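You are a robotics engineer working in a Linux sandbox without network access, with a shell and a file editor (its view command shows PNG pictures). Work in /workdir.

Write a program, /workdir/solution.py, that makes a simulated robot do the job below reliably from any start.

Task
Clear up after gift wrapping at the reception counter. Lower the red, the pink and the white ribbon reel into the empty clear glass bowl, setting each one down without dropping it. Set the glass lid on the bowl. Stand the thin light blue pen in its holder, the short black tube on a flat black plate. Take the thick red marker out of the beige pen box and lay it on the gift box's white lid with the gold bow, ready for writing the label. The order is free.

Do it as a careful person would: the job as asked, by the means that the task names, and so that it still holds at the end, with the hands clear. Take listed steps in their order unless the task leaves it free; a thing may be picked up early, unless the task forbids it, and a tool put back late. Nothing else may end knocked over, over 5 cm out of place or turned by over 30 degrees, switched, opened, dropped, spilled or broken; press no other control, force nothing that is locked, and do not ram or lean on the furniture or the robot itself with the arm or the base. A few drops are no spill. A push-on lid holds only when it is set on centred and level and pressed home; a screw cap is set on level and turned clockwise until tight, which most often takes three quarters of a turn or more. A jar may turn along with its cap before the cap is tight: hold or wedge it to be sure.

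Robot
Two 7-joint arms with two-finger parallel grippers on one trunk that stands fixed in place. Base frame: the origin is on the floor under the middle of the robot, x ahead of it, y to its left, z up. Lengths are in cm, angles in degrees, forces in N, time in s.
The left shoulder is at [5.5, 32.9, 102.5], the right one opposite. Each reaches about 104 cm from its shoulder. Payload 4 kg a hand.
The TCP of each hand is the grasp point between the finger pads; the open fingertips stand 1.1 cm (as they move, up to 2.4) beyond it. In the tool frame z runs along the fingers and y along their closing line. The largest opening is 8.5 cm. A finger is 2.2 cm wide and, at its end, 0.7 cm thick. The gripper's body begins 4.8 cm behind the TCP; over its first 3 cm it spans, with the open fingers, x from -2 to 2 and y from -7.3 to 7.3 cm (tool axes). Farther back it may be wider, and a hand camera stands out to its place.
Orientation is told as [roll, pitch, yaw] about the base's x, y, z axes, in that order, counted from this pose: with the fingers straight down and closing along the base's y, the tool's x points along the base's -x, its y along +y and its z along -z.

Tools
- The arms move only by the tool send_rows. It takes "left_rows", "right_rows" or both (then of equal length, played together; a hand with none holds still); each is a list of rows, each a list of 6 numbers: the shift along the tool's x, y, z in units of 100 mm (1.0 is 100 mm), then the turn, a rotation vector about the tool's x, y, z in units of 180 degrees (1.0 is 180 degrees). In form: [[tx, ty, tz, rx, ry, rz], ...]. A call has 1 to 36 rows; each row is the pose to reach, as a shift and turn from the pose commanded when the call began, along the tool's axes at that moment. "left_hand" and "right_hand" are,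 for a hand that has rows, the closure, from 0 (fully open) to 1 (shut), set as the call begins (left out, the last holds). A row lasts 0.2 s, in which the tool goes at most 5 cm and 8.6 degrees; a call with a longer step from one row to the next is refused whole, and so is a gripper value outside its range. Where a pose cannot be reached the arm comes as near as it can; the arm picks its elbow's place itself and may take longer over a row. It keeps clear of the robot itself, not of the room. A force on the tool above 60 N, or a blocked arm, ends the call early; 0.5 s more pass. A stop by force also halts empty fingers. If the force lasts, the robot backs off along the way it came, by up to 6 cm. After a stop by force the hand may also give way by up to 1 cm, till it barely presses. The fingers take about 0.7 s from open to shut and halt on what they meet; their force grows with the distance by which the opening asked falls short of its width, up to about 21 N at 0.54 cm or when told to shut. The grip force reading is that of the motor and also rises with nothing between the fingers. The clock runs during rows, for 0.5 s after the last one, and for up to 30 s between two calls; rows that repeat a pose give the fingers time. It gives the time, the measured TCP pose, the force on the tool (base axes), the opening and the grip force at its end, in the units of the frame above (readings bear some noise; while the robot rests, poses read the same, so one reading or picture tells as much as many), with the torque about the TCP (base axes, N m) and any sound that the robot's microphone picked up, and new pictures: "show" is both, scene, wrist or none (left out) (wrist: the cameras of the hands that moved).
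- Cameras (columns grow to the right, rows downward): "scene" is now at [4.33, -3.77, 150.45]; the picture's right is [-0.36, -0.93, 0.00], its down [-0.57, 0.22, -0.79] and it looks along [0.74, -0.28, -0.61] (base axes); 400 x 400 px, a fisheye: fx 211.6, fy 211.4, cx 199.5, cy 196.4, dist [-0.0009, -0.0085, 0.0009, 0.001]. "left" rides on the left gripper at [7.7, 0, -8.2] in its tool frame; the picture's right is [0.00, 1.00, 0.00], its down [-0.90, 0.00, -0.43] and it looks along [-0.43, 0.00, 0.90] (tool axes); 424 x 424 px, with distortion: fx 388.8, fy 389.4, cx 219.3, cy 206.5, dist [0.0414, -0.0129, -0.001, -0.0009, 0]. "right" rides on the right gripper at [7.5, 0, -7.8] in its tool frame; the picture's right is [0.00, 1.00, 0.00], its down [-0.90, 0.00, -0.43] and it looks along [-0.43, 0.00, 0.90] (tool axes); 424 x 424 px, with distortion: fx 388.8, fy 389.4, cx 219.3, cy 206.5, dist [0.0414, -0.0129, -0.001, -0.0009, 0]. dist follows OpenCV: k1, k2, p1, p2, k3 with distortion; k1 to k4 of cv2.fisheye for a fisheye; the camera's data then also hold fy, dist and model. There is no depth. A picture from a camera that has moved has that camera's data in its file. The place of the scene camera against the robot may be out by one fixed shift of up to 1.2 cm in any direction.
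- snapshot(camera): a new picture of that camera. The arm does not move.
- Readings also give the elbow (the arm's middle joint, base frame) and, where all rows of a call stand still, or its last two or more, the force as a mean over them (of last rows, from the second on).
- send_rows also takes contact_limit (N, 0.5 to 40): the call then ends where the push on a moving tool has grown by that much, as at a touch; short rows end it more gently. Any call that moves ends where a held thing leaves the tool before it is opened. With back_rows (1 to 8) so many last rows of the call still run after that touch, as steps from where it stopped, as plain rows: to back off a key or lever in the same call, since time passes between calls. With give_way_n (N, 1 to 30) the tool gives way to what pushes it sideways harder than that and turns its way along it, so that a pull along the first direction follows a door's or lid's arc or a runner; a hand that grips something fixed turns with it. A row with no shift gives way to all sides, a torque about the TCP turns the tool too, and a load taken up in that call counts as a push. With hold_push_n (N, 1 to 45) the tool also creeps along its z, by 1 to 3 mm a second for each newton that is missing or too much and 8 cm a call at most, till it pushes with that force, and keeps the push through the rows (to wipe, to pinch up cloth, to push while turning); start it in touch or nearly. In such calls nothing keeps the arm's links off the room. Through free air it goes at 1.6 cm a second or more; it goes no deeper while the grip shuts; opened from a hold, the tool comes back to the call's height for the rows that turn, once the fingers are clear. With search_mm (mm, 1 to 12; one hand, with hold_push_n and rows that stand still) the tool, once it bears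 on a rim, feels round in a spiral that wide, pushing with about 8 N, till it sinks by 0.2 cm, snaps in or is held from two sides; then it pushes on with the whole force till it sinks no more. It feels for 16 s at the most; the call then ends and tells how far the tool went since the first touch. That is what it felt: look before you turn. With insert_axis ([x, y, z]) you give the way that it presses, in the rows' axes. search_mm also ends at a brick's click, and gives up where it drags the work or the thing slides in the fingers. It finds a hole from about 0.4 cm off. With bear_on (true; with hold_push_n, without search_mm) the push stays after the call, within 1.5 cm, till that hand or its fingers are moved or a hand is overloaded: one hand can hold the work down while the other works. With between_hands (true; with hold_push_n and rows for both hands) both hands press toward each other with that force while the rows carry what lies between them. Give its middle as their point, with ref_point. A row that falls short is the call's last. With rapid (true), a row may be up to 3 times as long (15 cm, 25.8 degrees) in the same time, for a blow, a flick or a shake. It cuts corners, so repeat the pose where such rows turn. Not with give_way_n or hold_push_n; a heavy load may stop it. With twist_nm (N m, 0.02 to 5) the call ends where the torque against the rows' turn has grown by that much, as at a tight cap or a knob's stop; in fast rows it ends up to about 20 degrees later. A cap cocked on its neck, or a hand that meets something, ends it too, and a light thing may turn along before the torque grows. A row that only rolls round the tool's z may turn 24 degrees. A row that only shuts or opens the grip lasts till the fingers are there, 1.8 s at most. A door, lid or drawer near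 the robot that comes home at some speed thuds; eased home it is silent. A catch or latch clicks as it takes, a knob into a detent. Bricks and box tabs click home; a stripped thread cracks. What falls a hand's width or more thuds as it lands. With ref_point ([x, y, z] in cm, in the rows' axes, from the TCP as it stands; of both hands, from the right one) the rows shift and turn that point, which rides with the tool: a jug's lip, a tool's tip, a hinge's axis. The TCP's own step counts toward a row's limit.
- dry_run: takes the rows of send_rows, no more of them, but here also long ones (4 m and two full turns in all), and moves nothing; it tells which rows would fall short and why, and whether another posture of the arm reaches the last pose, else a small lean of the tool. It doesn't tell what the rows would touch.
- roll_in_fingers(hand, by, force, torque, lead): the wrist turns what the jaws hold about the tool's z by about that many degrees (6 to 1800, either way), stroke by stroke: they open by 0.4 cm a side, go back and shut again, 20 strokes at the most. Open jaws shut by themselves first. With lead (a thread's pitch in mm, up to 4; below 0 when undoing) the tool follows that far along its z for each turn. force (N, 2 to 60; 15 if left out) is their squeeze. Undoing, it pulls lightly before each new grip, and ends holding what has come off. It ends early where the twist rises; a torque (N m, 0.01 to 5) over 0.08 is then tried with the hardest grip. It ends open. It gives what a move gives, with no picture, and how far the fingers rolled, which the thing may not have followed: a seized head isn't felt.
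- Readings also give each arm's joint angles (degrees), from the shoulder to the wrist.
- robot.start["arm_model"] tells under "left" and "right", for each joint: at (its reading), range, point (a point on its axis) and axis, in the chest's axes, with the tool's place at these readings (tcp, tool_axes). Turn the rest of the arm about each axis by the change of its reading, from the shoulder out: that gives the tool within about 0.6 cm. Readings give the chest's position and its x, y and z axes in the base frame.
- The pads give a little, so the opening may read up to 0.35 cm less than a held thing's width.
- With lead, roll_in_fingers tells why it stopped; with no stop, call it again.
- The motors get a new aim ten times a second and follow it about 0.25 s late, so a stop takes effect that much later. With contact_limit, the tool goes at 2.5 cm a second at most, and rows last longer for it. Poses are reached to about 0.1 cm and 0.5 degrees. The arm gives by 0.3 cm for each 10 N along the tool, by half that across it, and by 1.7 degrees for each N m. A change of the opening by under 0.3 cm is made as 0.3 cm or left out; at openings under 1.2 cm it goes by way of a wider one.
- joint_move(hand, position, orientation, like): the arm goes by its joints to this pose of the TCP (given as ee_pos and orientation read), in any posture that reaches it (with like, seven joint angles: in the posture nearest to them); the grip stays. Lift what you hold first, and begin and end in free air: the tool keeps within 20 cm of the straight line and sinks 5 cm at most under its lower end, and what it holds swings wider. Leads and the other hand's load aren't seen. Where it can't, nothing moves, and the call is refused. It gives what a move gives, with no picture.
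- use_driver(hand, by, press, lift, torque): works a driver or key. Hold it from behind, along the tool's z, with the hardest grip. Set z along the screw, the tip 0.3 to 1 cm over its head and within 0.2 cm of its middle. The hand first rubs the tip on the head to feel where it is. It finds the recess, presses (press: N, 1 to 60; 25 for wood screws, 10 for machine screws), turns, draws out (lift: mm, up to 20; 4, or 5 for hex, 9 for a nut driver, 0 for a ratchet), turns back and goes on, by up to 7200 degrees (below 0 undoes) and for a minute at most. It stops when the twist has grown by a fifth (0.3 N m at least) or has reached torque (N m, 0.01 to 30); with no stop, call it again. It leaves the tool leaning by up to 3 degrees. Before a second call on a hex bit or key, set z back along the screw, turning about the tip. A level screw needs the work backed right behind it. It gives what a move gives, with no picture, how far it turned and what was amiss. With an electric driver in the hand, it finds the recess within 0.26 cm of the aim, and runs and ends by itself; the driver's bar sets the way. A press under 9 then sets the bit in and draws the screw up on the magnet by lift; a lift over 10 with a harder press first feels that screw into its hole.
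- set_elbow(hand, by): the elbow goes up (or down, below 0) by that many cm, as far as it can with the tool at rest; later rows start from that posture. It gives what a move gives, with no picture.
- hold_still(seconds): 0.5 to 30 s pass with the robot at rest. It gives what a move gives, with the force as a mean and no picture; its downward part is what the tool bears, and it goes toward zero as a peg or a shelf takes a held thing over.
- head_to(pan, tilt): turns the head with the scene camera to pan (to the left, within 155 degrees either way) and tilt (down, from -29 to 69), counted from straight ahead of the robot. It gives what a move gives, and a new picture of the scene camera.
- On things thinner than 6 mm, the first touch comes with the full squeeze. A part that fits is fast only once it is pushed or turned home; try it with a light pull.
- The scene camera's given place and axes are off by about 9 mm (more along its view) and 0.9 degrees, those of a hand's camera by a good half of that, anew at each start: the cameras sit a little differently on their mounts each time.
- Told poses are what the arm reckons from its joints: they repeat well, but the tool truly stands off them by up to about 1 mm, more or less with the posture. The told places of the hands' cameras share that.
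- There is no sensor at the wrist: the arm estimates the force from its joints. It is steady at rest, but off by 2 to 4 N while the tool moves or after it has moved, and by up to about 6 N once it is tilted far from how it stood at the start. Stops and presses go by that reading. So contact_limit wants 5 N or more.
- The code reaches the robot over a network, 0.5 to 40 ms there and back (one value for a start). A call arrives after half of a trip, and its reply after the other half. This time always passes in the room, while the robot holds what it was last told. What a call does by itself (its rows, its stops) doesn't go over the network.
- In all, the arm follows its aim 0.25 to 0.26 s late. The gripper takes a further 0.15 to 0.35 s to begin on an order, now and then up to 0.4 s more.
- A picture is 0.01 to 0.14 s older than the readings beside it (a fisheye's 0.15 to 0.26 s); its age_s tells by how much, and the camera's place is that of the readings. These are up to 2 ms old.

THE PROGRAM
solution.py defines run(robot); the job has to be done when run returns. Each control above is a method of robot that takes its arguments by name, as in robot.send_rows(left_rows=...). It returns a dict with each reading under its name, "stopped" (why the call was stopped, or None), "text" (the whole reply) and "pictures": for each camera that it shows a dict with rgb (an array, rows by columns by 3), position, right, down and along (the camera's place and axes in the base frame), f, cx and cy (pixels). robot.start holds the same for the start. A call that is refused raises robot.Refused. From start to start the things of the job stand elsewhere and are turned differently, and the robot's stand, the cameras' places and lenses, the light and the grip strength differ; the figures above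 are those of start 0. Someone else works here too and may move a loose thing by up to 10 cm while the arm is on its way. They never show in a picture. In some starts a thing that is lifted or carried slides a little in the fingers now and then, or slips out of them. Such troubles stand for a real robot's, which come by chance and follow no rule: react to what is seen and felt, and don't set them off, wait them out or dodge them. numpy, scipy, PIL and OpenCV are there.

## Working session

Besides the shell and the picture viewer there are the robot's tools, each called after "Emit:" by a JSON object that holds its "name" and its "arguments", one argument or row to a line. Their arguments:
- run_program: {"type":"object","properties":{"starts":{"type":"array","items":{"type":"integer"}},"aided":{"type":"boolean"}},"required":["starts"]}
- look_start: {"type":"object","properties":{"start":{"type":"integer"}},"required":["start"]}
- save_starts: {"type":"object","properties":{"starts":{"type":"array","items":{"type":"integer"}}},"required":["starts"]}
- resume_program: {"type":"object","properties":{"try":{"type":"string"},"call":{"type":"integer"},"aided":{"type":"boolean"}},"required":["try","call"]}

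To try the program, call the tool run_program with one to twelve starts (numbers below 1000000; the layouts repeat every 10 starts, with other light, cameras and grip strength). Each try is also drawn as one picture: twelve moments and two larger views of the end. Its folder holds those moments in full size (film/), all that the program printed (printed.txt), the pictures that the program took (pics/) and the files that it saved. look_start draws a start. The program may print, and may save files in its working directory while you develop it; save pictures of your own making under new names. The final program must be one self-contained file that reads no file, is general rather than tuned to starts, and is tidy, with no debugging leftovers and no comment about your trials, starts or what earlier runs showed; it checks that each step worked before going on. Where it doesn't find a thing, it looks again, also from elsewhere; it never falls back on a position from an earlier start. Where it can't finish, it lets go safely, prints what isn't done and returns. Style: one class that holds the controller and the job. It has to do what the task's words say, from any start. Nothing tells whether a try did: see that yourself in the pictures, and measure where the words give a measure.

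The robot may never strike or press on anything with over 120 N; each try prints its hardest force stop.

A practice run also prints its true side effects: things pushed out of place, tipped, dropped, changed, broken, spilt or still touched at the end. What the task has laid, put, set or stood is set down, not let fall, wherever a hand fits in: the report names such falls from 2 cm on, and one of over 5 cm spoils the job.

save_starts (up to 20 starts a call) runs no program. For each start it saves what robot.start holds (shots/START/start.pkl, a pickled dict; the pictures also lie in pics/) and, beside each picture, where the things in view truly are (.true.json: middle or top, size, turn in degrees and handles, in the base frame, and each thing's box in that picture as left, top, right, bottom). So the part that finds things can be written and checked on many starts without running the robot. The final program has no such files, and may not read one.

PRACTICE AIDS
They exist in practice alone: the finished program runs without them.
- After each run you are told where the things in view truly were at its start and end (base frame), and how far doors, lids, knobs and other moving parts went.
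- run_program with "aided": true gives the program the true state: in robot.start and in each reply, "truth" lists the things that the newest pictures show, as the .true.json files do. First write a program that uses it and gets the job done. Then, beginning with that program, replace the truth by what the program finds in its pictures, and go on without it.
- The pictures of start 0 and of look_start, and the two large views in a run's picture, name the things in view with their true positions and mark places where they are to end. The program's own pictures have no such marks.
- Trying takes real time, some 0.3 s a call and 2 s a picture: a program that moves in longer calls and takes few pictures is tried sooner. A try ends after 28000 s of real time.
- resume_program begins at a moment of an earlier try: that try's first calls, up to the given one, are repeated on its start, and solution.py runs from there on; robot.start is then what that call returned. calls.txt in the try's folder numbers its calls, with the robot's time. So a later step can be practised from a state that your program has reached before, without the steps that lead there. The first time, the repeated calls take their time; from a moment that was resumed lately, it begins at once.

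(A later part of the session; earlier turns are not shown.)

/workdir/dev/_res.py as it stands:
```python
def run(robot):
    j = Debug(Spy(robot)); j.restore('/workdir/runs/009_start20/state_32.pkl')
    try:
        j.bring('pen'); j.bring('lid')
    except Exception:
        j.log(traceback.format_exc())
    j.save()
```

```bash
cd /workdir; cat parts/f_job.py
```

```text
    # ---------------------------------------------------------------- looking

    def look(self, hand):
        self.note(self.robot.snapshot(camera=hand))
        return self.make_view(hand, self.reply["pictures"][hand], self.pose(hand), self.opening(hand))

    def update(self, views, name, near=WHOLE_COUNTER):
        """Take over a thing's pose if the views show it; what rests on it moves along. Tells whether they do."""
        pose = self.find(views, name, near)
        if pose is None:
            return False
        for rider in [n for n in SUPPORTS if SUPPORTS[n] == name and self.is_done(n)]:
            if np.linalg.norm(pose[0] - self.things[name][0]) > 1.0:
                self.things[rider] = shifted(self.things[rider], pose[0] - self.things[name][0])
        self.things[name] = pose
        self.unsure.discard(name)
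        return True

    def survey_views(self, shift=(0, 0, 0)):
        views = []
        for hand in HANDS:
            self.park(other(hand))
            self.set_fingers(hand, FULL_OPENING)
            for target, *angles in SURVEY[hand]:
                pose = view_pose(np.add(target, shift), *angles)
                if self.ease(hand, *stacked([pose]), FULL_OPENING)[0] > 0:
                    self.travel(hand, pose)
                    views.append(self.look(hand))
            self.park(hand)
        return views

    def survey(self):
        """Look over the whole counter, calibrate the cameras and find everything on it."""
        views = []
        for shift in SURVEY_SHIFTS:
            views += self.survey_views(shift)
            if not self.calibrate_roughly(views):
                continue
            for name in OPAQUE:
                self.update(views, name)
            self.calibrate(views)
            for name in (*GLASS, "folder"):
                self.update(views, name)
            self.find_counter(views)
            if all(name in self.things for name in SOLIDS):
                return
        if self.counter_edges is None:
            raise RuntimeError("the things on the counter were not found")

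    def search(self, name):
        """Look over the whole counter for a thing that is not where it was, and at all the others."""
        self.unsure.add(name)
        views = []
        for shift in SURVEY_SHIFTS:
            views += self.survey_views(shift)
            for each in GLASS + OPAQUE:
                self.update(views, each)
            if name not in self.unsure:
                return
        raise RuntimeError(f"the {name} is nowhere to be seen")

    def viewpoints(self, hand, points, name, distance, slant):
        """Two poses from which a hand's camera sees points at a thing from different sides,
        slanting about this far from the vertical."""
        target = np.mean(points, axis=0)
        poses = [view_pose(target, distance + more, *angles) for more, *angles in
                 product((-5, 0, 6), range(-120, 121, 15), range(15, 76, 15), (0, -70, 70))]
        places, axes = stacked(poses)
        eyes = places + axes @ CAMERA_PLACE
        sights = unit(target - eyes)
        ease = self.ease(hand, places, axes, self.opening(hand), 3.0)
        usable = np.flatnonzero((ease > 0.3) & (places[:, 2] > self.counter + 13))
        cost = (np.abs(np.linalg.norm(target - eyes, axis=1) - distance) - 15 * np.minimum(ease, 1)
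                + 0.4 * np.abs(np.degrees(np.arccos(-sights[:, 2])) - slant))
        middles, radii = self.arm_balls(other(hand))
        found, last = [], self.pose(hand)
        for _ in range(2):
            way = 0.2 * np.linalg.norm(places - last[0], axis=1) + 0.05 * np.array([turn_between(a, last[1]) for a in axes])
            for k in sorted(usable, key=(cost + way).item):
                if all(self.in_sight(eyes[k], point, name, 1.5)
                       and np.all(cdist(np.linspace(point, eyes[k], 20)[4:], middles) > radii) for point in points):
                    last = poses[k]
                    found.append(last)
                    cost += np.maximum(slant + 5 - np.degrees(np.arccos(np.clip(sights @ sights[k], -1, 1))), 0)
                    break
        return found

    def observe(self, hand, points, name, distance=36, slant=30):
        """Pictures of points at a thing from different sides, taken with a free hand."""
        self.set_fingers(hand, FULL_OPENING)
        views = []
        for pose in self.viewpoints(hand, points, name, distance, slant):
            self.travel(hand, pose)
            views.append(self.look(hand))
        return views

    def inspect(self, hand, name, *others):
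        """Look again at a thing, and at others beside it, round where it was. Tells whether it is seen."""
        place, axes = self.things[name]
        views = self.observe(hand, [place + LANDMARKS.get(name, 0.0) * axes[:, 2]], name)
        if not views or not self.update(views, name, (place, 13)):
            return False
        for each in others:
            self.update(views, each, (place, 13))
        return True

    def find_again(self, hand, name):
        """Find a thing close to where it was, or else anywhere."""
        if not self.inspect(hand, name):
            self.search(name)

    def has_moved(self, views, name, tolerance=1.2):
        """Whether a thing is gone from where it was; if it is there, its pose is brought up to date."""
        pose = self.find(views, name, (self.things[name][0], 2.0))
        if pose is None or np.linalg.norm(pose[0] - self.things[name][0]) > tolerance:
            return True
        self.things[name] = pose
        return False

    # ---------------------------------------------------------------- handling things

    def pick_up(self, pick):
        """Take a thing as planned, after a close look. Tells whether it was still there."""
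        name, hand = pick.name, pick.hand
        self.park(other(hand))
        self.set_fingers(hand, pick.width + OPEN_TO_TAKE)
        self.travel(hand, backed(compose(pick.start, pick.pose), STANDOFF))
        if self.has_moved([self.look(hand)], name):
            self.find_again(hand, name)
            return False
        start = min(variants(name, self.things[name], 5), key=lambda pose: turn_between(pose[1], pick.start[1]))
        tool, rise = compose(start, pick.pose), self.lift_height(name)
        self.glide(hand, backed(tool, STANDOFF / 2), GUARD)
        if name in GRIP_PLACES and self.lies_flat(name, start):
            self.glide(hand, shifted(tool, 1.2 * UP), GUARD)
            touch = self.touch_down(hand, tool)
            if touch is None or touch > 0.4:
                raise RuntimeError(f"the counter was not felt beside the {name}")
            self.glide(hand, shifted(self.pose(hand), 0.15 * UP))
        else:
            self.glide(hand, tool, GUARD)
        self.set_fingers(hand, 0)
        if abs(self.opening(hand) - pick.width) > 0.2 + 0.2 * pick.width:
            self.set_fingers(hand, max(pick.width + OPEN_TO_TAKE, self.opening(hand) + OPEN_TO_LEAVE))
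            self.glide(hand, backed(self.pose(hand), STANDOFF), GUARD)
            self.find_again(hand, name)
            return False
        self.held = pick
        self.glide(hand, shifted(self.pose(hand), rise * UP))
        return True

    def carry(self, option):
        """Bring the held thing over its goal, checking on the way that the goal is still there."""
        name, hand = self.held.name, self.held.hand
        for _ in range(4):
            tool = compose(option.goal, self.held.pose)
            if name in GATED:
                self.travel(hand, gate_of(tool))
                if option.final and self.has_moved([self.look(hand)], SUPPORTS[name], 0.7):
                    option = self.replan()
                    continue
                self.glide(hand, shifted(tool, HOVER[name] * UP), GUARD)
                return option
            self.travel(hand, shifted(tool, HOVER[name] * UP))
            if name != "lid" or not option.final or self.bowl_is_below():
                return option
            option = self.replan()
        raise RuntimeError(f"the {SUPPORTS[name]} does not stay in its place")

    def bowl_is_below(self):
        """Whether the free hand's camera shows the bowl still under the held lid."""
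        helper = other(self.held.hand)
        views = self.observe(helper, [self.things["bowl"][0] + 5 * UP], "bowl", 36, 45)
        self.park(helper)
        return not views or not self.has_moved(views, "bowl", 0.7)

    def replan(self):
        """Find the held thing's support again with the free hand, and choose a new goal."""
        name, helper = self.held.name, other(self.held.hand)
        found = self.inspect(helper, SUPPORTS[name], *[reel for reel in REELS if name in REELS and self.is_done(reel)])
        self.park(helper)
        if not found:
            self.unsure.add(SUPPORTS[name])
        return self.deliverable(self.options([self.held], self.goals(name) if found else [], True)) or self.spare_option()

    def spare_option(self):
        """A bare place on the counter for the held thing."""
        poses = [(pose, 1.0) for group in self.spare_places(self.held.name) for pose in group]
        option = self.deliverable(self.options([self.held], poses, False))
        if not option:
            raise RuntimeError(f"there is no place to put the {self.held.name}")
        return option

    def sight_pen(self):
        """With the free hand's camera, find how the pen lies between the fingers. Gives the views."""
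        held = self.held
        views = self.observe(other(held.hand), self.things["holder"][0] + np.outer([0.1, 8], UP), "pen", 30, 50)
        pen = self.find(views, "pen", (self.things["pen"][0], 4.0))
        if pen is None:
            raise RuntimeError("the pen is not seen in the fingers")
        tool = self.pose(held.hand)
        flat = tool[1] @ np.diag([1, 0, 1]) @ tool[1].T
        axes = self.things["pen"][1]
        pen = tool[0] + flat @ (pen[0] - tool[0]), shortest_turn(axes[:, 2], flat @ pen[1][:, 2]) @ axes
        self.things["pen"] = self.fit(views, "pen", pen, block_diag(flat, 4 * (np.eye(3) - flat)), (5, 2))[0]
        held.pose = compose(inverse(self.things["pen"]), tool)
        return views

    def pen_miss(self):
        """How far the pen's line passes from the middle of the holder's mouth."""
        place, axes = self.things["pen"]
        return np.linalg.norm(np.cross(self.things["holder"][0] - place, axes[:, 2]))

    def aim_pen(self):
        """Bring the held pen upright over the holder. Gives the pose in which it is to end."""
        for _ in range(4):
            if self.has_moved(self.sight_pen(), "holder", 1.5):
                raise RuntimeError("the holder is not under the pen")
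            axes, miss = self.things["pen"][1], self.pen_miss()
            goal = self.things["holder"][0] + (PEN_LENGTH / 2 - HOLDER_DEPTH) * UP, shortest_turn(axes[:, 2], UP) @ axes
            self.glide(self.held.hand, shifted(compose(goal, self.held.pose), HOVER["pen"] * UP), GUARD)
            if miss < 0.6 and angle_between(axes[:, 2], UP) < 4.0:
                return goal
        raise RuntimeError("the pen does not stay over the holder")

    def start_pen(self):
        """Feel with the pen's tip round the aim until it enters the holder. Gives the pose to end in."""
        hand, aim = self.held.hand, self.aim_pen()
        for offset in np.r_[np.zeros((1, 3)), circle(0.33, 0, 6), circle(0.65, 0, 10)]:
            at_mouth = shifted(compose(aim, self.held.pose), offset + HOLDER_DEPTH * UP)
            self.glide(hand, shifted(at_mouth, 0.8 * UP), GUARD)
            touch = self.touch_down(hand, at_mouth)
            if touch is None or touch < -1.0:
                return shifted(aim, offset)
            self.glide(hand, shifted(self.pose(hand), 1.0 * UP))
        raise RuntimeError("the pen's tip does not find the holder's mouth")

    def put_down(self, option):
        """Carry the held thing to its goal, lower it until it bears, let go and look at it."""
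        name, hand = self.held.name, self.held.hand
        option = self.carry(option)
        into_holder = option.final and name == "pen"
        goal = self.start_pen() if into_holder else option.goal
        touch = self.touch_down(hand, compose(goal, self.held.pose))
        if touch is None or touch > 1.2 or (into_holder and self.sight_pen() and self.pen_miss() > 1.0):
            self.glide(hand, shifted(self.pose(hand), (HOVER[name] - (touch or -2.0)) * UP))
            raise RuntimeError(f"the {name} did not come to rest as it should")
        self.let_go()
        self.things[name] = goal
        self.park(other(hand))
        if name not in REELS or self.has_moved([self.look(hand)], name):
            self.find_again(hand, name)

    def let_go(self):
        held, self.held = self.held, None
        self.set_fingers(held.hand, held.width + OPEN_TO_LEAVE)
        self.glide(held.hand, backed(self.pose(held.hand), STANDOFF), GUARD)

    def get_rid(self):
        """Set the held thing down on a bare place, or else on whatever is below it."""
        name, hand = self.held.name, self.held.hand
        self.unsure.add(name)
        with suppress(*self.mishaps):
            self.put_down(self.spare_option())
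        for _ in range(20):
            if self.held and self.touch_down(hand, shifted(self.pose(hand), -2.5 * UP)) is not None:
                self.let_go()

    # ---------------------------------------------------------------- the job

    def recover(self, name):
        """After a mishap, try once more with what is held; else set it down, draw back and look afresh."""
        if self.held and not self.held.troubled:
            self.held.troubled = True
            return
        with suppress(*self.mishaps):
            if self.held:
                self.get_rid()
        for hand in HANDS:
            with suppress(*self.mishaps):
                self.withdraw(hand)
        self.unsure.add(name)

    def bring(self, name):
        """Bring a thing to where it belongs, in as many goes as it takes."""
        for _ in range(GOES):
            try:
                if self.held:
                    self.put_down(self.replan())
                for needed in (name, SUPPORTS[name]):
                    if needed not in self.things or needed in self.unsure:
                        self.search(needed)
                if self.is_done(name):
                    return
                option = self.plan(name)
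                if self.pick_up(option.pick):
                    self.put_down(option)
            except self.mishaps as mishap:
                print(f"{name}: {mishap}")
                self.recover(name)
        if self.held:
            self.held.troubled = True
            self.recover(name)

    def review(self, name, *others):
        """Look once more at things that were dealt with, in case they have moved since."""
        try:
            hand = HANDS[int(self.things[name][0][1] > -5)]
            self.park(other(hand))
            if not self.inspect(hand, name, *others):
                self.unsure.add(name)
        except self.mishaps:
            self.recover(name)

    def not_done(self):
        return [name for name in SUPPORTS if name in self.unsure or not self.is_done(name)]

    def work(self, last_round):
        """One round through the job. The lid waits for the reels, unless nothing more can be done for them."""
        for name in (*REELS, "marker", "pen"):
            self.bring(name)
        if not self.is_done("lid"):
            self.review("bowl", *REELS)
        if last_round or not set(REELS) & set(self.not_done()):
            self.bring("lid")
        self.review("pen")
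        self.review("marker", "gift box")

    def tidy(self):
        try:
            for hand in HANDS:
                self.unwind(hand)
            self.survey()
            for remaining in reversed(range(ROUNDS)):
                self.work(last_round=remaining == 0)
                if not self.not_done():
                    break
        except self.mishaps as mishap:
            print(f"Stopped: {mishap}")
        for hand in HANDS:
            with suppress(*self.mishaps):
                self.withdraw(hand)
        print("Not done: " + ", ".join(self.not_done()) if self.not_done() else "All done.")
```

```bash
cd /workdir; cat parts/c_vision.py
```

```text
    # ---------------------------------------------------------------- pictures

    def make_view(self, hand, picture, pose, opening):
        """A hand camera's picture with its geometry and colour masks."""
        axes = np.array([picture["right"], picture["down"], picture["along"]], float).T
        rgb = np.asarray(picture["rgb"], np.float32)
        optics = np.r_[picture["f"], picture["fy"], picture["cx"], picture["cy"], picture["dist"][:4]]
        view = Item(hand=hand, rgb=rgb, optics=optics, tool=pose, opening=opening, masks=colour_masks(rgb),
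                    told=(np.array(picture["position"], float), Rotation.from_matrix(axes).as_matrix()))
        self.aim_view(view)
        return view

    def aim_view(self, view):
        """Apply the camera's calibration, and mark the pixels that the fingers leave free."""
        mount = self.mount[view.hand]
        view.eye, view.axes = compose(view.told, (mount[:3], turn(mount[3:], 1)))
        free = np.full(view.rgb.shape[:2], 255, np.uint8)
        tip, half = fingertip(view.opening), view.opening / 2
        for side in (-1, 1):
            for y, z in (((0, 0.9), (0, -3.8)), ((0, 1.6), (-1.2, -3.8)), ((0, 3.2), (-3.6, -5.5))):
                corners = np.array([[x, side * (half + b), tip + c] for x, b, c in product((-1.2, 1.2), y, z)])
                pixels = self.project(view, view.tool[0] + corners @ view.tool[1].T)
                cv2.fillConvexPoly(free, cv2.convexHull(pixels.astype(np.int32)), 0)
        width = 7 if self.calibrated else 41
        free = cv2.erode(free, cv2.getStructuringElement(cv2.MORPH_ELLIPSE, (width, width)))
        free[:2], free[-2:], free[:, :2], free[:, -2:] = 0, 0, 0, 0
        view.free = (free > 0).astype(np.float32)

    @staticmethod
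    def project(view, points):
        return lens((points - view.eye) @ view.axes, view.optics)

    @staticmethod
    def rays(view, pixels):
        fx, fy, cx, cy = view.optics[:4]
        matrix = np.array([[fx, 0, cx], [0, fy, cy], [0, 0, 1]])
        flat = cv2.undistortPoints(np.array(pixels, float).reshape(-1, 1, 2), matrix, view.optics[4:])[:, 0]
        return unit(np.c_[flat, np.ones(len(flat))] @ view.axes.T).reshape(np.shape(pixels)[:-1] + (3,))

    def at_height(self, view, pixels, z):
        rays = self.rays(view, pixels)
        return view.eye + rays * ((z - view.eye[2]) / np.minimum(rays[..., 2:], -0.05))

    def blobs(self, view, colour, height):
        """Patches of a colour, measured in cm as if they lay at this height above the counter."""
        mask = cv2.morphologyEx(view.masks[colour].astype(np.uint8), cv2.MORPH_OPEN, np.ones((3, 3), np.uint8))
        inner = cv2.erode(view.free, np.ones((3, 3), np.uint8))
        found = []
        for contour in cv2.findContours(mask, cv2.RETR_EXTERNAL, cv2.CHAIN_APPROX_NONE)[0]:
            area = cv2.contourArea(contour)
            if area < 60:
                continue
            hull = cv2.convexHull(contour)
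            moments = cv2.moments(hull)
            pixel = np.array([moments["m10"], moments["m01"]]) / moments["m00"]
            point = self.at_height(view, pixel, self.counter + height)
            scale = (point - view.eye) @ view.axes[:, 2] / view.optics[0]
            _, sides, slant = cv2.minAreaRect(hull)
            along = heading(slant + 90 * (sides[1] > sides[0]))[:2]
            found.append(Item(view=view, pixel=pixel, point=point, contour=contour[:, 0].astype(float), along=along,
                              length=(max(sides) + 1) * scale, width=(min(sides) + 1) * scale,
                              solidity=area / moments["m00"], cut=inner[contour[:, 0, 1], contour[:, 0, 0]].min() == 0))
        return found

    @staticmethod
    def agreeing(sightings, tolerance):
        """The largest group of sightings, one to a view, that point at the same place."""
        best, best_rank = [], (0, 0)
        for seed in sightings:
            group = {}
            for sighting in sorted(sightings, key=lambda s: -np.linalg.norm(s.point - seed.point)):
                if np.linalg.norm(sighting.point - seed.point) < tolerance:
                    group[id(sighting.view)] = sighting
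            rank = (len(group), -np.std([s.point for s in group.values()], axis=0).sum())
            if rank > best_rank:
                best, best_rank = list(group.values()), rank
        return best

    def reel_sightings(self, views, name, height=REEL_HEIGHT / 2):
        return [b for view in views for b in self.blobs(view, LOOKS[name].colour, height)
                if not b.cut and 2.3 < b.width < 4.6 and 3.1 < b.length < 5.3 and b.solidity > 0.85]

    def timer_sightings(self, views):
        return [b for view in views for b in self.blobs(view, "red", LOOKS["timer"].rest)
                if not b.cut and 7.6 < b.width and b.length < 10.5 and b.solidity > 0.85]

    def barrel_sightings(self, views):
        return [b for view in views for b in self.blobs(view, "cyan", PEN_RADIUS)
                if not b.cut and 0.6 < b.width < 1.7 and 6.0 < b.length < PEN_BARREL + 2.5]

    # ---------------------------------------------------------------- outlines

    def outline(self, view, name, pose):
        """Points of a thing's outline (in its own axes), their pixels and outward normals."""
        points = LOOKS[name].points
        pixels = self.project(view, pose[0] + points @ pose[1].T)
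        hull = cv2.convexHull(pixels.astype(np.float32), returnPoints=False)[:, 0]
        own, normals = [np.zeros((0, 3))], [np.zeros((0, 2))]
        for a, b in zip(hull, np.roll(hull, -1)):
            side = pixels[b] - pixels[a]
            length = np.linalg.norm(side)
            if length < 0.5 or (name in REELS and points[a, 2] != points[b, 2]):
                continue
            count = int(np.clip(length / 5, 1, 30))
            own.append(points[a] + np.outer((np.arange(count) + 0.5) / count, points[b] - points[a]))
            normals.append(np.tile([side[1] / length, -side[0] / length], (count, 1)))
        own = np.vstack(own)
        return own, self.project(view, pose[0] + own @ pose[1].T), np.vstack(normals)

    def edges(self, view, name, pose, reach):
        """Where the picture shows a thing's outline, up to reach pixels from where pose puts it."""
        own, pixels, normals = self.outline(view, name, pose)
        steps = np.arange(-reach - 1.5, reach + 1.6, 0.5)
        lines = pixels[:, None] + normals[:, None] * steps[:, None]
        seen = sample(view.free, lines[:, len(steps) // 2 - 4:len(steps) // 2 + 5]).min(1) > 0.99 if len(own) else []
        if np.sum(seen) < 3:
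            return None
        own, pixels, normals, lines = own[seen], pixels[seen], normals[seen], lines[seen]
        colour = LOOKS[name].colour
        profile = sample(view.rgb, lines) @ np.float32(CONTRAST[colour])
        inside = sample(view.masks[colour].astype(np.float32), lines - 2 * normals[:, None])
        fall = np.zeros_like(profile)
        fall[:, 2:-2] = profile[:, :-4] + profile[:, 1:-3] - profile[:, 3:-1] - profile[:, 4:]
        rows = np.arange(len(own))
        best = np.argmax((fall * (inside > 0.5) * sample(view.free, lines))[:, 3:-3], axis=1) + 3
        before, top, after = fall[rows, best - 1], fall[rows, best], fall[rows, best + 1]
        good = (top > 30) & (top >= before) & (top >= after) & (inside[rows, best] > 0.5)
        offset = steps[best] + 0.25 * (before - after) / np.minimum(before + after - 2 * top, -1e-6)
        return Item(view=view, name=name, own=own[good], normals=normals[good], offsets=offset[good],
                    pixels=(pixels + normals * offset[:, None])[good], tried=len(own))

    def adjust(self, marks, poses, slack, calibrate=False):
        """Poses that fit the marks best. slack[name] is how far a thing may shift and turn, along
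        the base axes or a matrix's columns. With calibrate, the cameras' mounts and the counter's
        height are fitted too."""
        names = list(poses)
        play = [slack[n] for n in names] + [np.repeat([0.5, 0.8], 3) * calibrate] * 2 + [[2.0 * calibrate]]
        moves = block_diag(*(np.diag(p) if np.ndim(p) == 1 else p for p in play))
        moves = moves[:, moves.any(axis=0)]
        counts = [len(m.own) for m in marks]
        thing = np.repeat([names.index(m.name) for m in marks], counts)
        hand = np.repeat([HANDS.index(m.view.hand) for m in marks], counts)
        eye, axes, optics = (np.repeat(values, counts, axis=0) for values in zip(
            *[(*m.view.told, m.view.optics) for m in marks]))
        weight = np.repeat([min(1.0, np.sqrt(12 / max(n, 1))) for n in counts], counts)
        arms = np.vstack([m.own @ poses[m.name][1].T for m in marks])
        pixels, normals = np.vstack([m.pixels for m in marks]), np.vstack([m.normals for m in marks])
        standing = np.array([[name not in HANDS] for name in names]) * UP
        origins, mounts = np.array([poses[n][0] for n in names]), np.array([self.mount[h] for h in HANDS])

        def unpack(x):
            change, rise = (moves[:-1] @ x).reshape(-1, 6), moves[-1] @ x
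            turns = Rotation.from_rotvec(change[:-2, 3:], degrees=True).as_matrix()
            return origins + change[:-2, :3] + rise * standing, turns, mounts + change[-2:], rise

        def misses(x):
            places, turns, mount, _ = unpack(x)
            world = places[thing] + np.einsum("nij,nj->ni", turns[thing], arms)
            seen = np.einsum("ni,nij->nj", world - eye, axes) - mount[hand, :3]
            seen = np.einsum("ni,nij->nj", seen, Rotation.from_rotvec(mount[:, 3:], degrees=True).as_matrix()[hand])
            return np.sum((lens(seen, optics) - pixels) * normals, axis=1)

        x, trust = np.zeros(moves.shape[1]), np.ones(len(arms))
        for spread in (4.0, 1.5, 0.8):
            x = least_squares(lambda x: np.r_[misses(x) * weight * trust, 0.3 * x], x, method="lm", max_nfev=8 * len(x) + 8).x
            trust = 1 / np.sqrt(1 + (misses(x) / spread) ** 2)
        places, turns, mount, rise = unpack(x)
        if calibrate:
            self.mount, self.counter = dict(zip(HANDS, mount)), self.counter + rise
            for view in {id(m.view): m.view for m in marks}.values():
                self.aim_view(view)
        return {n: (places[i], turns[i] @ poses[n][1]) for i, n in enumerate(names)}

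    def fit(self, views, name, pose, slack, reaches=(8, 4, 2)):
        """Fit a thing's outline in the views. Gives its pose and the share of the outline found."""
        for reach in reaches:
            marks = [m for m in (self.edges(view, name, pose, reach) for view in views) if m]
            if sum(len(m.own) for m in marks) < 8:
                return pose, 0.0
            pose = self.adjust(marks, {name: pose}, {name: slack})[name]
        marks = [m for m in (self.edges(view, name, pose, 2) for view in views) if m]
        return pose, sum(np.sum(np.abs(m.offsets) < 1.5) for m in marks) / max(1, sum(m.tried for m in marks))

    def calibrate_roughly(self, views):
        """Fit the cameras' mounts to the middles of the round, brightly coloured things."""
        groups = {name: self.agreeing(self.reel_sightings(views, name), 3.0) for name in REELS}
        groups["timer"] = self.agreeing(self.timer_sightings(views), 3.0)
        groups["pen"] = self.agreeing(self.barrel_sightings(views), 3.0)
        groups = {name: group for name, group in groups.items() if len(group) > 1}
        marks = [Item(view=s.view, name=name, own=np.zeros((2, 3)), pixels=np.tile(s.pixel, (2, 1)), normals=np.eye(2))
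                 for name, group in groups.items() for s in group]
        if len(marks) < 8:
            return False
        poses = {name: (np.mean([s.point for s in group], axis=0), np.eye(3)) for name, group in groups.items()}
        self.calibrated = True
        self.adjust(marks, poses, dict.fromkeys(poses, [5, 5, 0.05, 0, 0, 0]), calibrate=True)
        for view in views:
            self.aim_view(view)
        return True

    def pad_edges(self, views, reach):
        """Edges of the open finger pads, found in the mean of one hand's views."""
        view = views[0]
        image = np.log(np.mean([v.rgb for v in views], axis=(0, 3)) + 20)
        steps = np.arange(-reach, reach + 0.1, 0.5)
        marks = []
        for side, (start, end, dark) in product(((1, 1, 1), (1, -1, 1)), PAD_EDGES):
            own = np.linspace(start, end, 6) * side
            pixels, darker = (self.project(view, view.tool[0] + p @ view.tool[1].T)
                              for p in (own, own + 0.1 * np.multiply(dark, side)))
            normal = unit(pixels[-1] - pixels[0])[::-1] * [1, -1]
            normal *= np.sign(normal @ (darker[0] - pixels[0]))
            lines = pixels[:, None] + normal * steps[:, None]
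            inside = np.all((lines > 1) & (lines < np.subtract(image.shape[::-1], 2)), axis=(1, 2))
            if inside.sum() < 3:
                continue
            fall = -np.gradient(np.convolve(sample(image, lines[inside]).mean(0), [0.25, 0.5, 0.25], "valid"))
            k = np.argmax(fall[1:-1]) + 1
            if fall[k] > 0.02:
                part = 0.25 * (fall[k - 1] - fall[k + 1]) / min(fall[k - 1] + fall[k + 1] - 2 * fall[k], -1e-9)
                offset = steps[k + 1] + np.clip(part, -0.5, 0.5)
                marks.append(Item(view=view, name=view.hand, own=own[inside], pixels=pixels[inside] + offset * normal,
                                  normals=np.tile(normal, (inside.sum(), 1)), offsets=np.full(inside.sum(), offset)))
        return marks

    def calibrate(self, views):
        """Fit mounts, counter and things together to the things' outlines and the finger pads."""
        poses = {name: pose for name, pose in self.things.items() if name in LOOKS}
        slack = {name: [1, 1, 0.3 if name == "timer" else 0.03, 0, 0, 3 * (name in ("pen", "gift box", "pen box"))]
                 for name in poses}
        by_hand = {hand: [v for v in views if v.hand == hand] for hand in HANDS}
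        for hand in HANDS:
            poses[hand], slack[hand] = by_hand[hand][0].tool, [0] * 6
        for reach, pad_reach in ((4, 14), (3, 5), (2, 4)):
            marks = [m for m in (self.edges(v, n, poses[n], reach) for v in views for n in poses if n in LOOKS) if m]
            marks += [m for hand in HANDS for m in self.pad_edges(by_hand[hand], pad_reach)]
            poses = self.adjust(marks, poses, slack, calibrate=True)
        self.things.update({name: pose for name, pose in poses.items() if name in LOOKS})
```

```bash
cd /workdir; cat parts/d_find.py; cat dev/tail.py dev/lg.sh dev/off.py dev/res.sh
```

```text
    # ---------------------------------------------------------------- finding things

    def plan_view(self, views, height, near, cell, colour=None):
        """The views laid over each other on a level plane at this height above the counter.
        near is (middle, half sides). Gives the cells' places, edges and share of a colour."""
        places = np.asarray(near[0])[:2] + square_grid(near[1], cell)
        points = np.dstack([places, np.full(places.shape[:2], self.counter + height)])
        seen, edges, share = np.full(places.shape[:2], 0.5), 0j, 0.0
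        for view in views:
            pixels = self.project(view, points)
            free = cv2.erode(sample(view.free, pixels), np.ones((3, 3), np.uint8))
            pixel_size = np.linalg.norm(view.eye - points.mean(axis=(0, 1))) / view.optics[0]
            grey = cv2.GaussianBlur(view.rgb.mean(axis=2), (0, 0), max(0.7, 0.5 * cell / pixel_size))
            size, direction = edge_field(sample(np.log(grey + 15), pixels))
            seen, edges = seen + free, edges + free * direction * np.tanh(size / cell / 0.45)
            if colour:
                share = share + free * sample(view.masks[colour].astype(np.float32), pixels)
        return Item(places=places, edges=edges / seen, share=share / seen, seen=seen - 0.5, cover=1 - 0.5 / seen)

    def standing(self, place, height=0.0, yaw=0.0):
        return np.array([place[0], place[1], self.counter + height]), turn(UP, yaw)

    @staticmethod
    def widened(near, by):
        return near[0], np.add(near[1], by)

    @staticmethod
    def peak_within(score, places, near):
        return peak(np.where(within(places, near), score, -1), places)

    def find_rectangle(self, views, size, near, cell, colour, weight, yaws):
        """Middle, yaw and score of a level rectangle; weight tells how its colour counts."""
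        radius = np.hypot(*size[:2]) / 2 + 1
        plan = self.plan_view(views, size[2], self.widened(near, radius), cell, colour)
        grid = square_grid(radius, cell)
        best = (None, 0.0, -1.0)
        for yaw in yaws:
            distance = box_distance(grid @ turn(UP, yaw)[:2, :2], np.array(size[:2]) / 2)
            score = seen_share(plan, plan.edges, outline_template(distance, cell))
            if colour:
                score += weight * seen_share(plan, plan.share, (distance < -0.5) / np.sum(distance < -0.5))
            place, value = self.peak_within(score, plan.places, near)
            if value > best[2]:
                best = (place, yaw, value)
        return best

    def find_box(self, views, name, near):
        size, colour, weight, least = {"gift box": (GIFT_SIZE, "white", 0.5, 0.5),
                                       "pen box": (PEN_BOX_SIZE, None, 0.0, 0.2),
                                       "folder": (FOLDER_SIZE, "plain", 0.4, 0.3)}[name]
        place, yaw, _ = self.find_rectangle(views, size, near, 0.5, colour, weight, np.arange(-90, 90, 2.5))
        place, yaw, score = self.find_rectangle(views, size, (place, 1.5), 0.2, colour, weight, yaw + np.arange(-3, 3.1, 0.5))
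        self.quality[name] = score
        pose = self.standing(place, size[2], yaw - 180 * (heading(yaw + 90) @ [*place, 0] < 0))
        if score < least:
            return None
        return self.fit(views, name, pose, [1, 1, 0, 0, 0, 3], (4, 2))[0] if name in LOOKS else pose

    def fluted(self, views, rings, place, cell=0.08):
        """Middle and score of fluted glass close to place; rings lists the radii of its edges by height."""
        plans = {height: self.plan_view(views, height, (place, GLASS_OUTSIDE + 2), cell) for height in rings}
        grid = square_grid(GLASS_OUTSIDE + 1, cell)
        distance, angle = np.linalg.norm(grid, axis=-1), np.degrees(np.arctan2(grid[..., 1], grid[..., 0]))
        found = []
        for phase in np.linspace(0, FLUTE_PERIOD, 8, endpoint=False):
            ridge = np.maximum(1 - np.abs((angle + phase) % FLUTE_PERIOD - FLUTE_PERIOD / 2) / FLUTE_WIDTH, 0)
            score, seen = 0.0, 0.15
            for height, plan in plans.items():
                template = sum(outline_template(distance - radius - FLUTE_DEPTH * ridge, 0.1) for radius in rings[height])
                score, seen = score + correlate(plan.edges, template), seen + correlate(plan.cover, np.abs(template))
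            found.append(self.peak_within(score / seen, plan.places, (place, 0.9)))
        return max(found, key=lambda middle_and_score: middle_and_score[1])

    def find_bowl(self, views, near, cell=0.25):
        plan = self.plan_view(views, BOWL_HEIGHT, self.widened(near, BOWL_RADIUS + 1), cell)
        distance = np.linalg.norm(square_grid(BOWL_RADIUS + 1, cell), axis=-1)
        rough = correlate(plan.edges, outline_template(distance - (GLASS_INSIDE + GLASS_OUTSIDE + FLUTE_DEPTH) / 2, 0.3))
        rings = {BOWL_HEIGHT: (GLASS_INSIDE, GLASS_OUTSIDE), BOWL_FLOOR: (GLASS_INSIDE,)}
        place, score = self.best_fluted(views, rings, rough, plan.places, near)
        self.quality["bowl"] = score
        return self.standing(place) if score > 0.23 else None

    def best_fluted(self, views, rings, rough, places, near):
        """The best fluted outline at the highest peaks of a rough score."""
        if np.max(near[1]) <= 1.0:
            return self.fluted(views, rings, near[0])
        found = []
        for _ in range(3):
            place = self.peak_within(rough, places, near)[0]
            found.append(self.fluted(views, rings, place))
            rough = np.where(within(places, (place, 1.2)), -1, rough)
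        return max(found, key=lambda middle_and_score: middle_and_score[1])

    def lid_at(self, views, near, height, cell=0.25):
        """Pose and score of the lid, level at this height, by its rim and the meeting point of its ribs."""
        rim, apex = (self.plan_view(views, height + h, self.widened(near, LID_RADIUS + 1), cell) for h in (0.0, LID_APEX))
        distance = np.linalg.norm(square_grid(LID_RADIUS + 1, cell), axis=-1)
        ribs = ((distance > 2.0) & (distance < 7.0)) / np.maximum(distance, 1)
        by_rim = seen_share(rim, rim.edges, outline_template(distance - LID_RADIUS, 0.3))
        by_ribs = seen_share(apex, apex.edges, -ribs / ribs.sum() * edge_field(distance)[1])
        rough = np.minimum(by_rim, by_ribs) + 0.3 * (by_rim + by_ribs)
        place, score = self.best_fluted(views, {height: (GLASS_OUTSIDE,)}, rough, rim.places, near)
        ribbed = self.peak_within(by_ribs, rim.places, (place, 0.6))[1]
        self.quality["lid"] += [score, ribbed]
        on_bowl = "bowl" in self.things and np.linalg.norm(place - self.things["bowl"][0][:2]) < BOWL_RADIUS
        return self.standing(place, height), min(score, 2 * ribbed) * (height > 0) if on_bowl else score

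    def find_lid(self, views, near):
        """The lid, on the counter or on the bowl."""
        self.quality["lid"] = []
        found = [self.lid_at(views, near, 0.0)]
        if "bowl" in self.things and within(self.things["bowl"][0], self.widened(near, 3.0)):
            found.append(self.lid_at(views, (self.things["bowl"][0], 4.0), LID_SEAT))
        pose, score = max(found, key=lambda pose_and_score: pose_and_score[1])
        return pose if score > 0.17 else None

    def find_holder(self, views, near):
        """The holder, by the bright ring on its tube and then the edges of its plate."""
        cell = 0.15
        plan = self.plan_view(views, HOLDER_HEIGHT, self.widened(near, 2), cell, "shiny")
        distance = np.linalg.norm(square_grid(2, cell), axis=-1)
        ring, outside = np.abs(distance - 0.8) < 0.18, np.abs(distance - 1.55) < 0.25
        score = (correlate(plan.edges, outline_template(distance - RING_RADIUS, 0.12))
                 + correlate(plan.share, ring / ring.sum() - outside / outside.sum()))
        place, value = self.peak_within(score, plan.places, near)
        pose, share = self.fit(views, "holder", self.standing(place, HOLDER_HEIGHT), [1, 1, 0, 0, 0, 0], (3, 2))
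        self.quality["holder"] = (value, share)
        if value < 0.5 or share < 0.4:
            return None
        yaw = self.find_rectangle(views, HOLDER_PLATE, (pose[0], 0.2), 0.12, None, 0, np.arange(-90, 90, 6.0))[1]
        return pose[0], turn(UP, yaw)

    def in_bowl(self, place):
        return "bowl" in self.things and np.linalg.norm((place - self.things["bowl"][0])[:2]) < BOWL_INSIDE - 1

    def find_reel(self, views, name, near):
        """A reel that stands, or lies on its side, on the counter or in the bowl."""
        sightings = [s for s in self.reel_sightings(views, name) if within(s.point, near)]
        best, best_score = None, 0.5
        for _ in range(4):
            group = self.agreeing(sightings, 1.2)
            if not group:
                break
            sightings = [s for s in sightings if not any(s is member for member in group)]
            place, seen = np.mean([s.point for s in group], axis=0), [s.view for s in group]
            floor = BOWL_FLOOR * self.in_bowl(place)
            place = np.mean([self.at_height(s.view, s.pixel, self.counter + floor + REEL_HEIGHT / 2) for s in group], axis=0)
            pose, share = self.fit(seen, name, self.standing(place, floor + REEL_HEIGHT / 2), [1, 1, 0, 0, 0, 0], (5, 2))
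            for azimuth in range(0, 180, 30) if share < 0.6 else ():
                start = self.standing(place, floor + REEL_RADIUS)[0], lying_axes(azimuth)
                lying, lying_share = self.fit(seen, name, start, [1, 1, 0, 0, 0, 15], (4, 2))
                if lying_share - 0.1 > share:
                    pose, share = lying, lying_share - 0.1
            score = share * self.colour_share(views, name, pose) + 0.1 * min(len(group), 3) - 0.1
            if score > best_score:
                best, best_score = pose, score
        self.quality[name] = best_score
        return best

    def colour_share(self, views, name, pose):
        """The share of the views with a free sight of a thing's upper end that show its colour there."""
        point = pose[0] + pose[1][:, 2] * (LOOKS[name].points[0, 2] - 1.3)
        looks = [(v, self.project(v, point[None])) for v in views if self.in_sight(v.eye, point, name)]
        hits = [sample(v.masks[LOOKS[name].colour].astype(np.float32), p)[0] for v, p in looks if sample(v.free, p)[0] > 0.9]
        return np.mean(hits) if hits else 0.0

    def find_timer(self, views, near):
        group = self.agreeing([s for s in self.timer_sightings(views) if within(s.point, near)], 1.5)
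        if not group:
            return None
        return self.fit(views, "timer", (np.mean([s.point for s in group], axis=0), np.eye(3)), [1, 1, 0.3, 0, 0, 0])[0]

    def rod_guesses(self, views, name):
        """Upper ends and directions of a pen's barrel or a marker, from its coloured patches:
        lying on the counter under one patch, or where the planes through two patches meet."""
        radius = radius_of(name)
        patches = [b for view in views for b in self.blobs(view, LOOKS[name].colour, radius)
                   if b.length > 1.4 * b.width and b.width < 6 * radius and b.solidity > 0.6]
        for blob in patches:
            reach = (blob.contour - blob.pixel) @ blob.along
            blob.ends = blob.pixel + np.outer([reach.min(), reach.max()], blob.along)
            blob.rays = self.rays(blob.view, blob.ends)
            blob.normal = unit(np.cross(*blob.rays))
            blob.girth = blob.width / np.linalg.norm(blob.point - blob.view.eye)
        guesses = []
        for blob in patches:
            first, last = self.at_height(blob.view, blob.ends, self.counter + radius)
            if np.linalg.norm(last - first) > 8 and blob.width < 3.2 * radius:
                guesses += [(first, unit(first - last)), (last, unit(last - first))]
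        for a, b in combinations(patches, 2):
            if a.view is b.view or np.linalg.norm(np.cross(a.normal, b.normal)) < 0.2:
                continue
            axis = unit(np.cross(a.normal, b.normal))
            axis *= np.sign(axis[2])
            ends = [max((p.view.eye + ray * ((q.view.eye - p.view.eye) @ q.normal / (ray @ q.normal)) for ray in p.rays),
                        key=axis.dot) for p, q in ((a, b), (b, a))]
            widths = [p.girth * np.linalg.norm(end - p.view.eye) for p, end in zip((a, b), ends)]
            end = np.mean(ends, axis=0)
            if np.linalg.norm(ends[0] - ends[1]) < 2.5 and 0 < end[2] - self.counter < 21 and max(widths) < 3.6 * radius:
                guesses.append((end - 0.5 * radius * axis, axis))
        return guesses

    def find_rod(self, views, name, near, expected=None):
        """The pen or a marker, standing, leaning or lying."""
        half = SOLIDS[name][0][1][1]
        guesses = [(end - half * axis, shortest_turn(UP, axis)) for end, axis in self.rod_guesses(views, name)]
        guesses = [g for g in guesses if within(g[0], near)]
        guesses.sort(key=lambda g: -self.rod_support(views, name, g))
        fits = [self.fit_rod(views, name, guess) for guess in guesses[:3]]
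        pose = max(fits, key=lambda fit: self.rod_support(views, name, fit), default=None)
        if expected and within(expected[0], near):
            kept = self.fit_rod(views, name, expected)
            if pose is None or self.rod_support(views, name, kept) > 0.85 * self.rod_support(views, name, pose):
                pose = kept
        self.quality[name] = (len(guesses), self.rod_support(views, name, pose) if pose else 0)
        if pose is None or self.rod_support(views, name, pose) < 2 or self.colour_share(views, name, pose) < 0.6:
            return None
        if name == "pen" and abs(pose[1][2, 2]) < 0.7:
            flipped = pose[0] + (PEN_LENGTH - PEN_BARREL) * pose[1][:, 2], pose[1] @ turn([1, 0, 0], 180)
            pose = max((pose, flipped), key=lambda p: self.tip_contrast(views, p))
        return pose

    def lies_flat(self, name, pose):
        """Whether a round thing lies on its side on the counter."""
        return abs(pose[1][2, 2]) < 0.12 and pose[0][2] - self.counter < radius_of(name) + 0.5

    def fit_rod(self, views, name, pose):
        """Fit a rod from a guess; one that lies on the counter or stands upright stays exactly so."""
        slack = [1, 1, 1, 4, 4, 0]
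        if self.lies_flat(name, pose):
            pose, slack = (self.standing(pose[0], radius_of(name))[0], lying_axes(azimuth_of(pose[1][:, 2]))), [1, 1, 0, 0, 0, 3]
        elif name != "pen" and pose[1][2, 2] > 0.997 and abs(pose[0][2] - self.counter - LOOKS[name].rest) < 0.7:
            pose, slack = self.standing(pose[0] + 6 * pose[1][:, 2], LOOKS[name].rest), [1, 1, 0.05, 0, 0, 0]
        elif pose[1][2, 2] < 0.7:
            slack = [1, 1, 1, 4, 4, 4]
        return self.fit(views, name, pose, slack, (9, 4, 2))[0]

    def rod_support(self, views, name, pose):
        """The length of a rod that the views show in its colour, less any beyond its upper end."""
        top, bottom = LOOKS[name].points[[0, -1], 2]
        along = np.r_[top + 1.6, top + 2.2, np.arange(top - 0.3, bottom, -0.5)]
        weights = np.r_[-2.0, -2.0, np.full(len(along) - 2, 0.5)]
        pixels = [self.project(view, pose[0] + np.outer(along, pose[1][:, 2])) for view in views]
        return sum(weights @ (sample(v.masks[LOOKS[name].colour].astype(np.float32), p) * sample(v.free, p))
                   for v, p in zip(views, pixels))

    def tip_contrast(self, views, pose):
        """How strongly lengthwise edges show where this pose of the pen puts its dark tip."""
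        along = np.linspace(0.6, PEN_LENGTH - PEN_BARREL - 0.8, 16) - PEN_LENGTH / 2
        values = []
        for view in views:
            across = unit(np.cross(pose[1][:, 2], pose[0] - view.eye))
            pixels = self.project(view, pose[0] + along[:, None, None] * pose[1][:, 2] + np.arange(-0.7, 0.71, 0.1)[:, None] * across)
            if sample(view.free, pixels).min() > 0.9:
                profile = np.median(np.log(sample(view.rgb, pixels).mean(axis=2) + 15), axis=0)
                values.append(np.abs(np.diff(profile, 2)).sum())
        return np.median(values) if values else 0.0

    def find_counter(self, views):
        """The dark, bare part of the counter's top in front of and between the things on it."""
        plan = self.plan_view(views, 0.0, WHOLE_COUNTER, 1.0, "dark")
        stands = np.array([self.things[n][0][:2] for n in self.things if n != "folder"])
        bare = (plan.share * (plan.seen + 0.5) > 0.8 * plan.seen) & (plan.seen > 2.5)
        bare &= (plan.places[..., 0] < stands[:, 0].max() - 4) & (np.abs(plan.places[..., 1] - WHOLE_COUNTER[0][1]) < 35)
        labels = cv2.connectedComponents(cv2.morphologyEx(np.uint8(bare), cv2.MORPH_OPEN, np.ones((3, 3), np.uint8)))[1]
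        largest = np.argmax(np.bincount(labels.ravel(), minlength=2)[1:]) + 1
        self.counter_edges = ConvexHull(np.r_[plan.places[labels == largest], stands]).equations

    def in_sight(self, eye, point, name, margin=0.1):
        """Whether the line from a point of a thing to an eye keeps clear of the other opaque things."""
        line = np.linspace(point, eye, 40)[1:]
        needed = np.minimum(margin, 0.12 * np.linalg.norm(line - point, axis=1))
        return np.all(self.distances(line, ignore=(name, "bowl", "lid")) > needed)

    def find(self, views, name, near=WHOLE_COUNTER):
        """The pose of a thing as the views show it, or None."""
        if name in REELS:
            return self.find_reel(views, name, near)
        if name in ("pen", "marker", "blue marker"):
            return self.find_rod(views, name, near, self.things.get(name))
        if name == "pen box" and near is WHOLE_COUNTER:
            markers = [self.things[n][0] for n in ("marker", "blue marker") if n in self.things and self.things[n][1][2, 2] > 0.7]
            return self.find_box(views, name, (markers[-1], 6.0)) if markers else None
        finders = {"timer": self.find_timer, "holder": self.find_holder, "bowl": self.find_bowl, "lid": self.find_lid}
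        return finders[name](views, near) if name in finders else self.find_box(views, name, near)



import pickle, time, traceback
def rr(x, n=1): return np.round(np.asarray(x, float), n).tolist()
class Spy:
    """logs every call (dev only)"""
    def __init__(s, robot):
        s.r = robot; s.start = robot.start; s.Refused = robot.Refused; s.f = open('log.txt', 'w'); s.n = 0; s.truth = {}; s.t0 = time.time()
    def log(s, *a): print(*a, file=s.f, flush=True)
    def __getattr__(s, k):
        def call(**kw):
            r = getattr(s.r, k)(**kw); s.n += 1
            h = kw.get('hand') or kw.get('camera') or ('left' if 'left_rows' in kw else 'right')
            o = {a: (len(b) if isinstance(b, list) else b) for a, b in kw.items()}
            if k != 'snapshot' and h + '_ee_pos' in r:
                s.log(s.n, '%.0f' % r['time'], k, o, r[h + '_ee_pos'], 'F', r[h + '_wrist_force'], 'op', r[h + '_opening'], 'j', rr(r[h + '_joint angles'], 0), (r['stopped'] or '').replace('the force on the tool changed by as much as was asked; the commanded pose now lies on the row\'s line, as far along as the tool got', 'CONTACT'))
                extra = {a: b for a, b in r.items() if not a.startswith(('left_', 'right_', 'chest', 'head')) and a not in ('time', 'text', 'pictures', 'stopped', 'truth')}
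                extra = [(a, b) for a, b in extra.items() if 'allow a turn' not in a and 'stopped in' not in a]
                if extra: s.log('   EXTRA', extra)
            else: s.log(s.n, k, o)
            return r
        return call
class Debug(GiftWrapTidier):
    shots = None
    def log(s, *a): s.robot.log(*a)
    def look(s, hand):
        v = super().look(hand)
        if s.shots is None: s.shots = []
        p = dict(s.reply['pictures'][hand]); p.update(cam=hand, pose=v.tool, opening=v.opening, truth=s.reply.get('truth'), tag=s.robot.n,
            things=dict(s.things), mount=dict(s.mount), counter=s.counter, held=s.held and dict(vars(s.held)))
        s.shots.append(p); s.log('   shot', len(s.shots) - 1)
        return v
    def find(s, views, name, near=WHOLE_COUNTER):
        p = super().find(views, name, near)
        s.log('   find', name, len(views), None if p is None else (rr(p[0], 2), rr(p[1][:, 2], 2)), rr(np.ravel(s.quality.get(name, 0)), 2))
        return p
    def plan(s, name):
        t = time.time(); o = super().plan(name)
        def ats(R):
            z = R[:, 2]; az = azimuth_of(z); t = angle_between(z, -UP); return '(az%.0f t%.0f s%.0f)' % (az, t, azimuth_of(tool_axes(az, t).T @ R[:, 0]))
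        p = o.pick
        s.log('PLAN', name, p.hand, 'final' if o.final else 'RELAY', ats(compose(p.start, p.pose)[1]), '->', ats(compose(o.goal, p.pose)[1]), rr(o.goal[0]), 'e %.2f %.2f' % (p.ease, o.ease), '%.0fs' % (time.time() - t))
        return o
    def touch_down(s, hand, goal):
        t = super().touch_down(hand, goal); s.log('   touch', t and round(t, 2)); return t
    def raise_elbow(s, hand):
        f = lambda: rr(np.linalg.norm(posture(hand, *stacked([s.pose(hand)])).elbow[0] - s.reply[f"{hand}_elbow"]))
        a = f(); super().raise_elbow(hand)
        if a > 7: s.log('   elbow', a, f())
    def sight_pen(s):
        r = super().sight_pen(); s.log('   sight', rr(s.things['pen'][0], 2), rr(s.pen_miss(), 2), 'tilt', rr(angle_between(s.things['pen'][1][:, 2], UP)), [(t['name'], t.get('centre'), t.get('tilt')) for t in s.reply.get('truth') or [] if 'desk pen' in t['name']]); return r
    def recover(s, name):
        s.log('MISHAP', name, traceback.format_exc().strip().split('\n')[-1], [l.split()[-1] for l in traceback.format_exc().split('\n') if ', in ' in l][1:]); super().recover(name)
    def keep(s):
        pickle.dump({k: getattr(s, k) for k in ('things', 'mount', 'counter', 'counter_edges', 'calibrated', 'unsure', 'held')}, open('state_%d.pkl' % s.robot.n, 'wb')); s.log('STATE', s.robot.n)
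    def bring(s, name):
        s.keep(); super().bring(name)
    def restore(s, path):
        vars(s).update(pickle.load(open(path, 'rb')))
    def set_fingers(s, hand, opening):
        super().set_fingers(hand, opening)
        if opening == 0: s.log('   grip', s.opening(hand))
    def save(s):
        pickle.dump(s.shots, open('sv.pkl', 'wb')); s.log('END real %.0fs sim %.0fs calls %d shots %d' % (time.time() - s.robot.t0, s.reply['time'], s.robot.n, len(s.shots or [])))
#!/bin/bash
# brief log: lg.sh DIR [from-pattern] [to-pattern] ; shot numbers are put before each find
python3 - "$@" <<'EOT'
import sys,re
L=open(sys.argv[1]+'/log.txt').read().split('\n'); on=False; shot=0; out=[]
a=sys.argv[2] if len(sys.argv)>2 else 'STATE'; b=sys.argv[3] if len(sys.argv)>3 else 'zzzz'
for l in L:
    m=re.match(r'   shot (\d+)',l)
    if m: shot=int(m[1]); continue
    if not on and re.search(a,l): on=True
    elif on and re.search(b,l): break
    if not on or not l: continue
    if re.match(r'\d+ (snapshot|\d+ set_elbow)',l) or re.match(r'\d+ \d+ (send_rows|joint_move).*\] $',l) or l.endswith('CONTACT') and "'contact_limit': 6" in l: continue
    if re.match(r'   find \D+ (13|26|39|1[0-9]|2[0-9]|3[0-9]) \(',l): continue
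    l=l.replace('[0.0, 0.0, 1.0]','up').replace('   find','  #%d'%shot).replace(', ',',')
    l=re.sub(r"\[\('desk pen.*",lambda m:re.sub(r"'desk pen ?","",m[0]),l)
    out.append(l[:170])
print('\n'.join(out))
EOT
import sys,glob,pickle,numpy as np,time
sys.path.insert(0,'/workdir/dev')
from data import *
from mont import mont
np.set_printoptions(precision=2,suppress=True,linewidth=220)
src=''.join(open(f).read() for f in sorted(glob.glob('/workdir/parts/[a-y]*.py')))
open('/tmp/sol.py','w').write(src)
exec(compile(src,'/tmp/sol.py','exec'))
J=GiftWrapTidier
def setpose(j,h,pose,opening=8.5):
    j.reply[h+'_ee_pos']=list(pose[0]); j.reply[h+'_orientation']=list(Rotation.from_matrix(pose[1]@FINGERS_DOWN).as_euler('xyz',degrees=True))
    j.reply[h+'_opening']=opening; j.reply[h+'_elbow']=posture(h,*stacked([pose])).elbow[0]
def fresh():
    j=J(Item(start={},Refused=KeyError))
    for h in HANDS: setpose(j,h,HOME[h])
    return j
def views_of(j,S): return [j.make_view(s['cam'],s,s['pose'],s['opening']) for s in S if s['cam']!='scene']
def run_views(run,idx=None):
    S=pickle.load(open(glob.glob(f'/workdir/runs/{run}/sv.pkl')[0],'rb')); j=fresh(); j.calibrated=True
    last=S[-1]; j.mount=last['mount']; j.counter=last['counter']; j.things=dict(S[min(13,len(S)-1)]['things'])
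    return j,S,{i:j.make_view(S[i]['cam'],S[i],S[i]['pose'],S[i]['opening']) for i in (range(len(S)) if idx is None else idx)}
#!/bin/bash
# res.sh STATEFILE 'python statements using j'
cd /workdir
cat > dev/_res.py <<EOT
def run(robot):
    j = Debug(Spy(robot)); j.restore('/workdir/$1')
    try:
        $2
    except Exception:
        j.log(traceback.format_exc())
    j.save()
EOT
./build.sh _res
```

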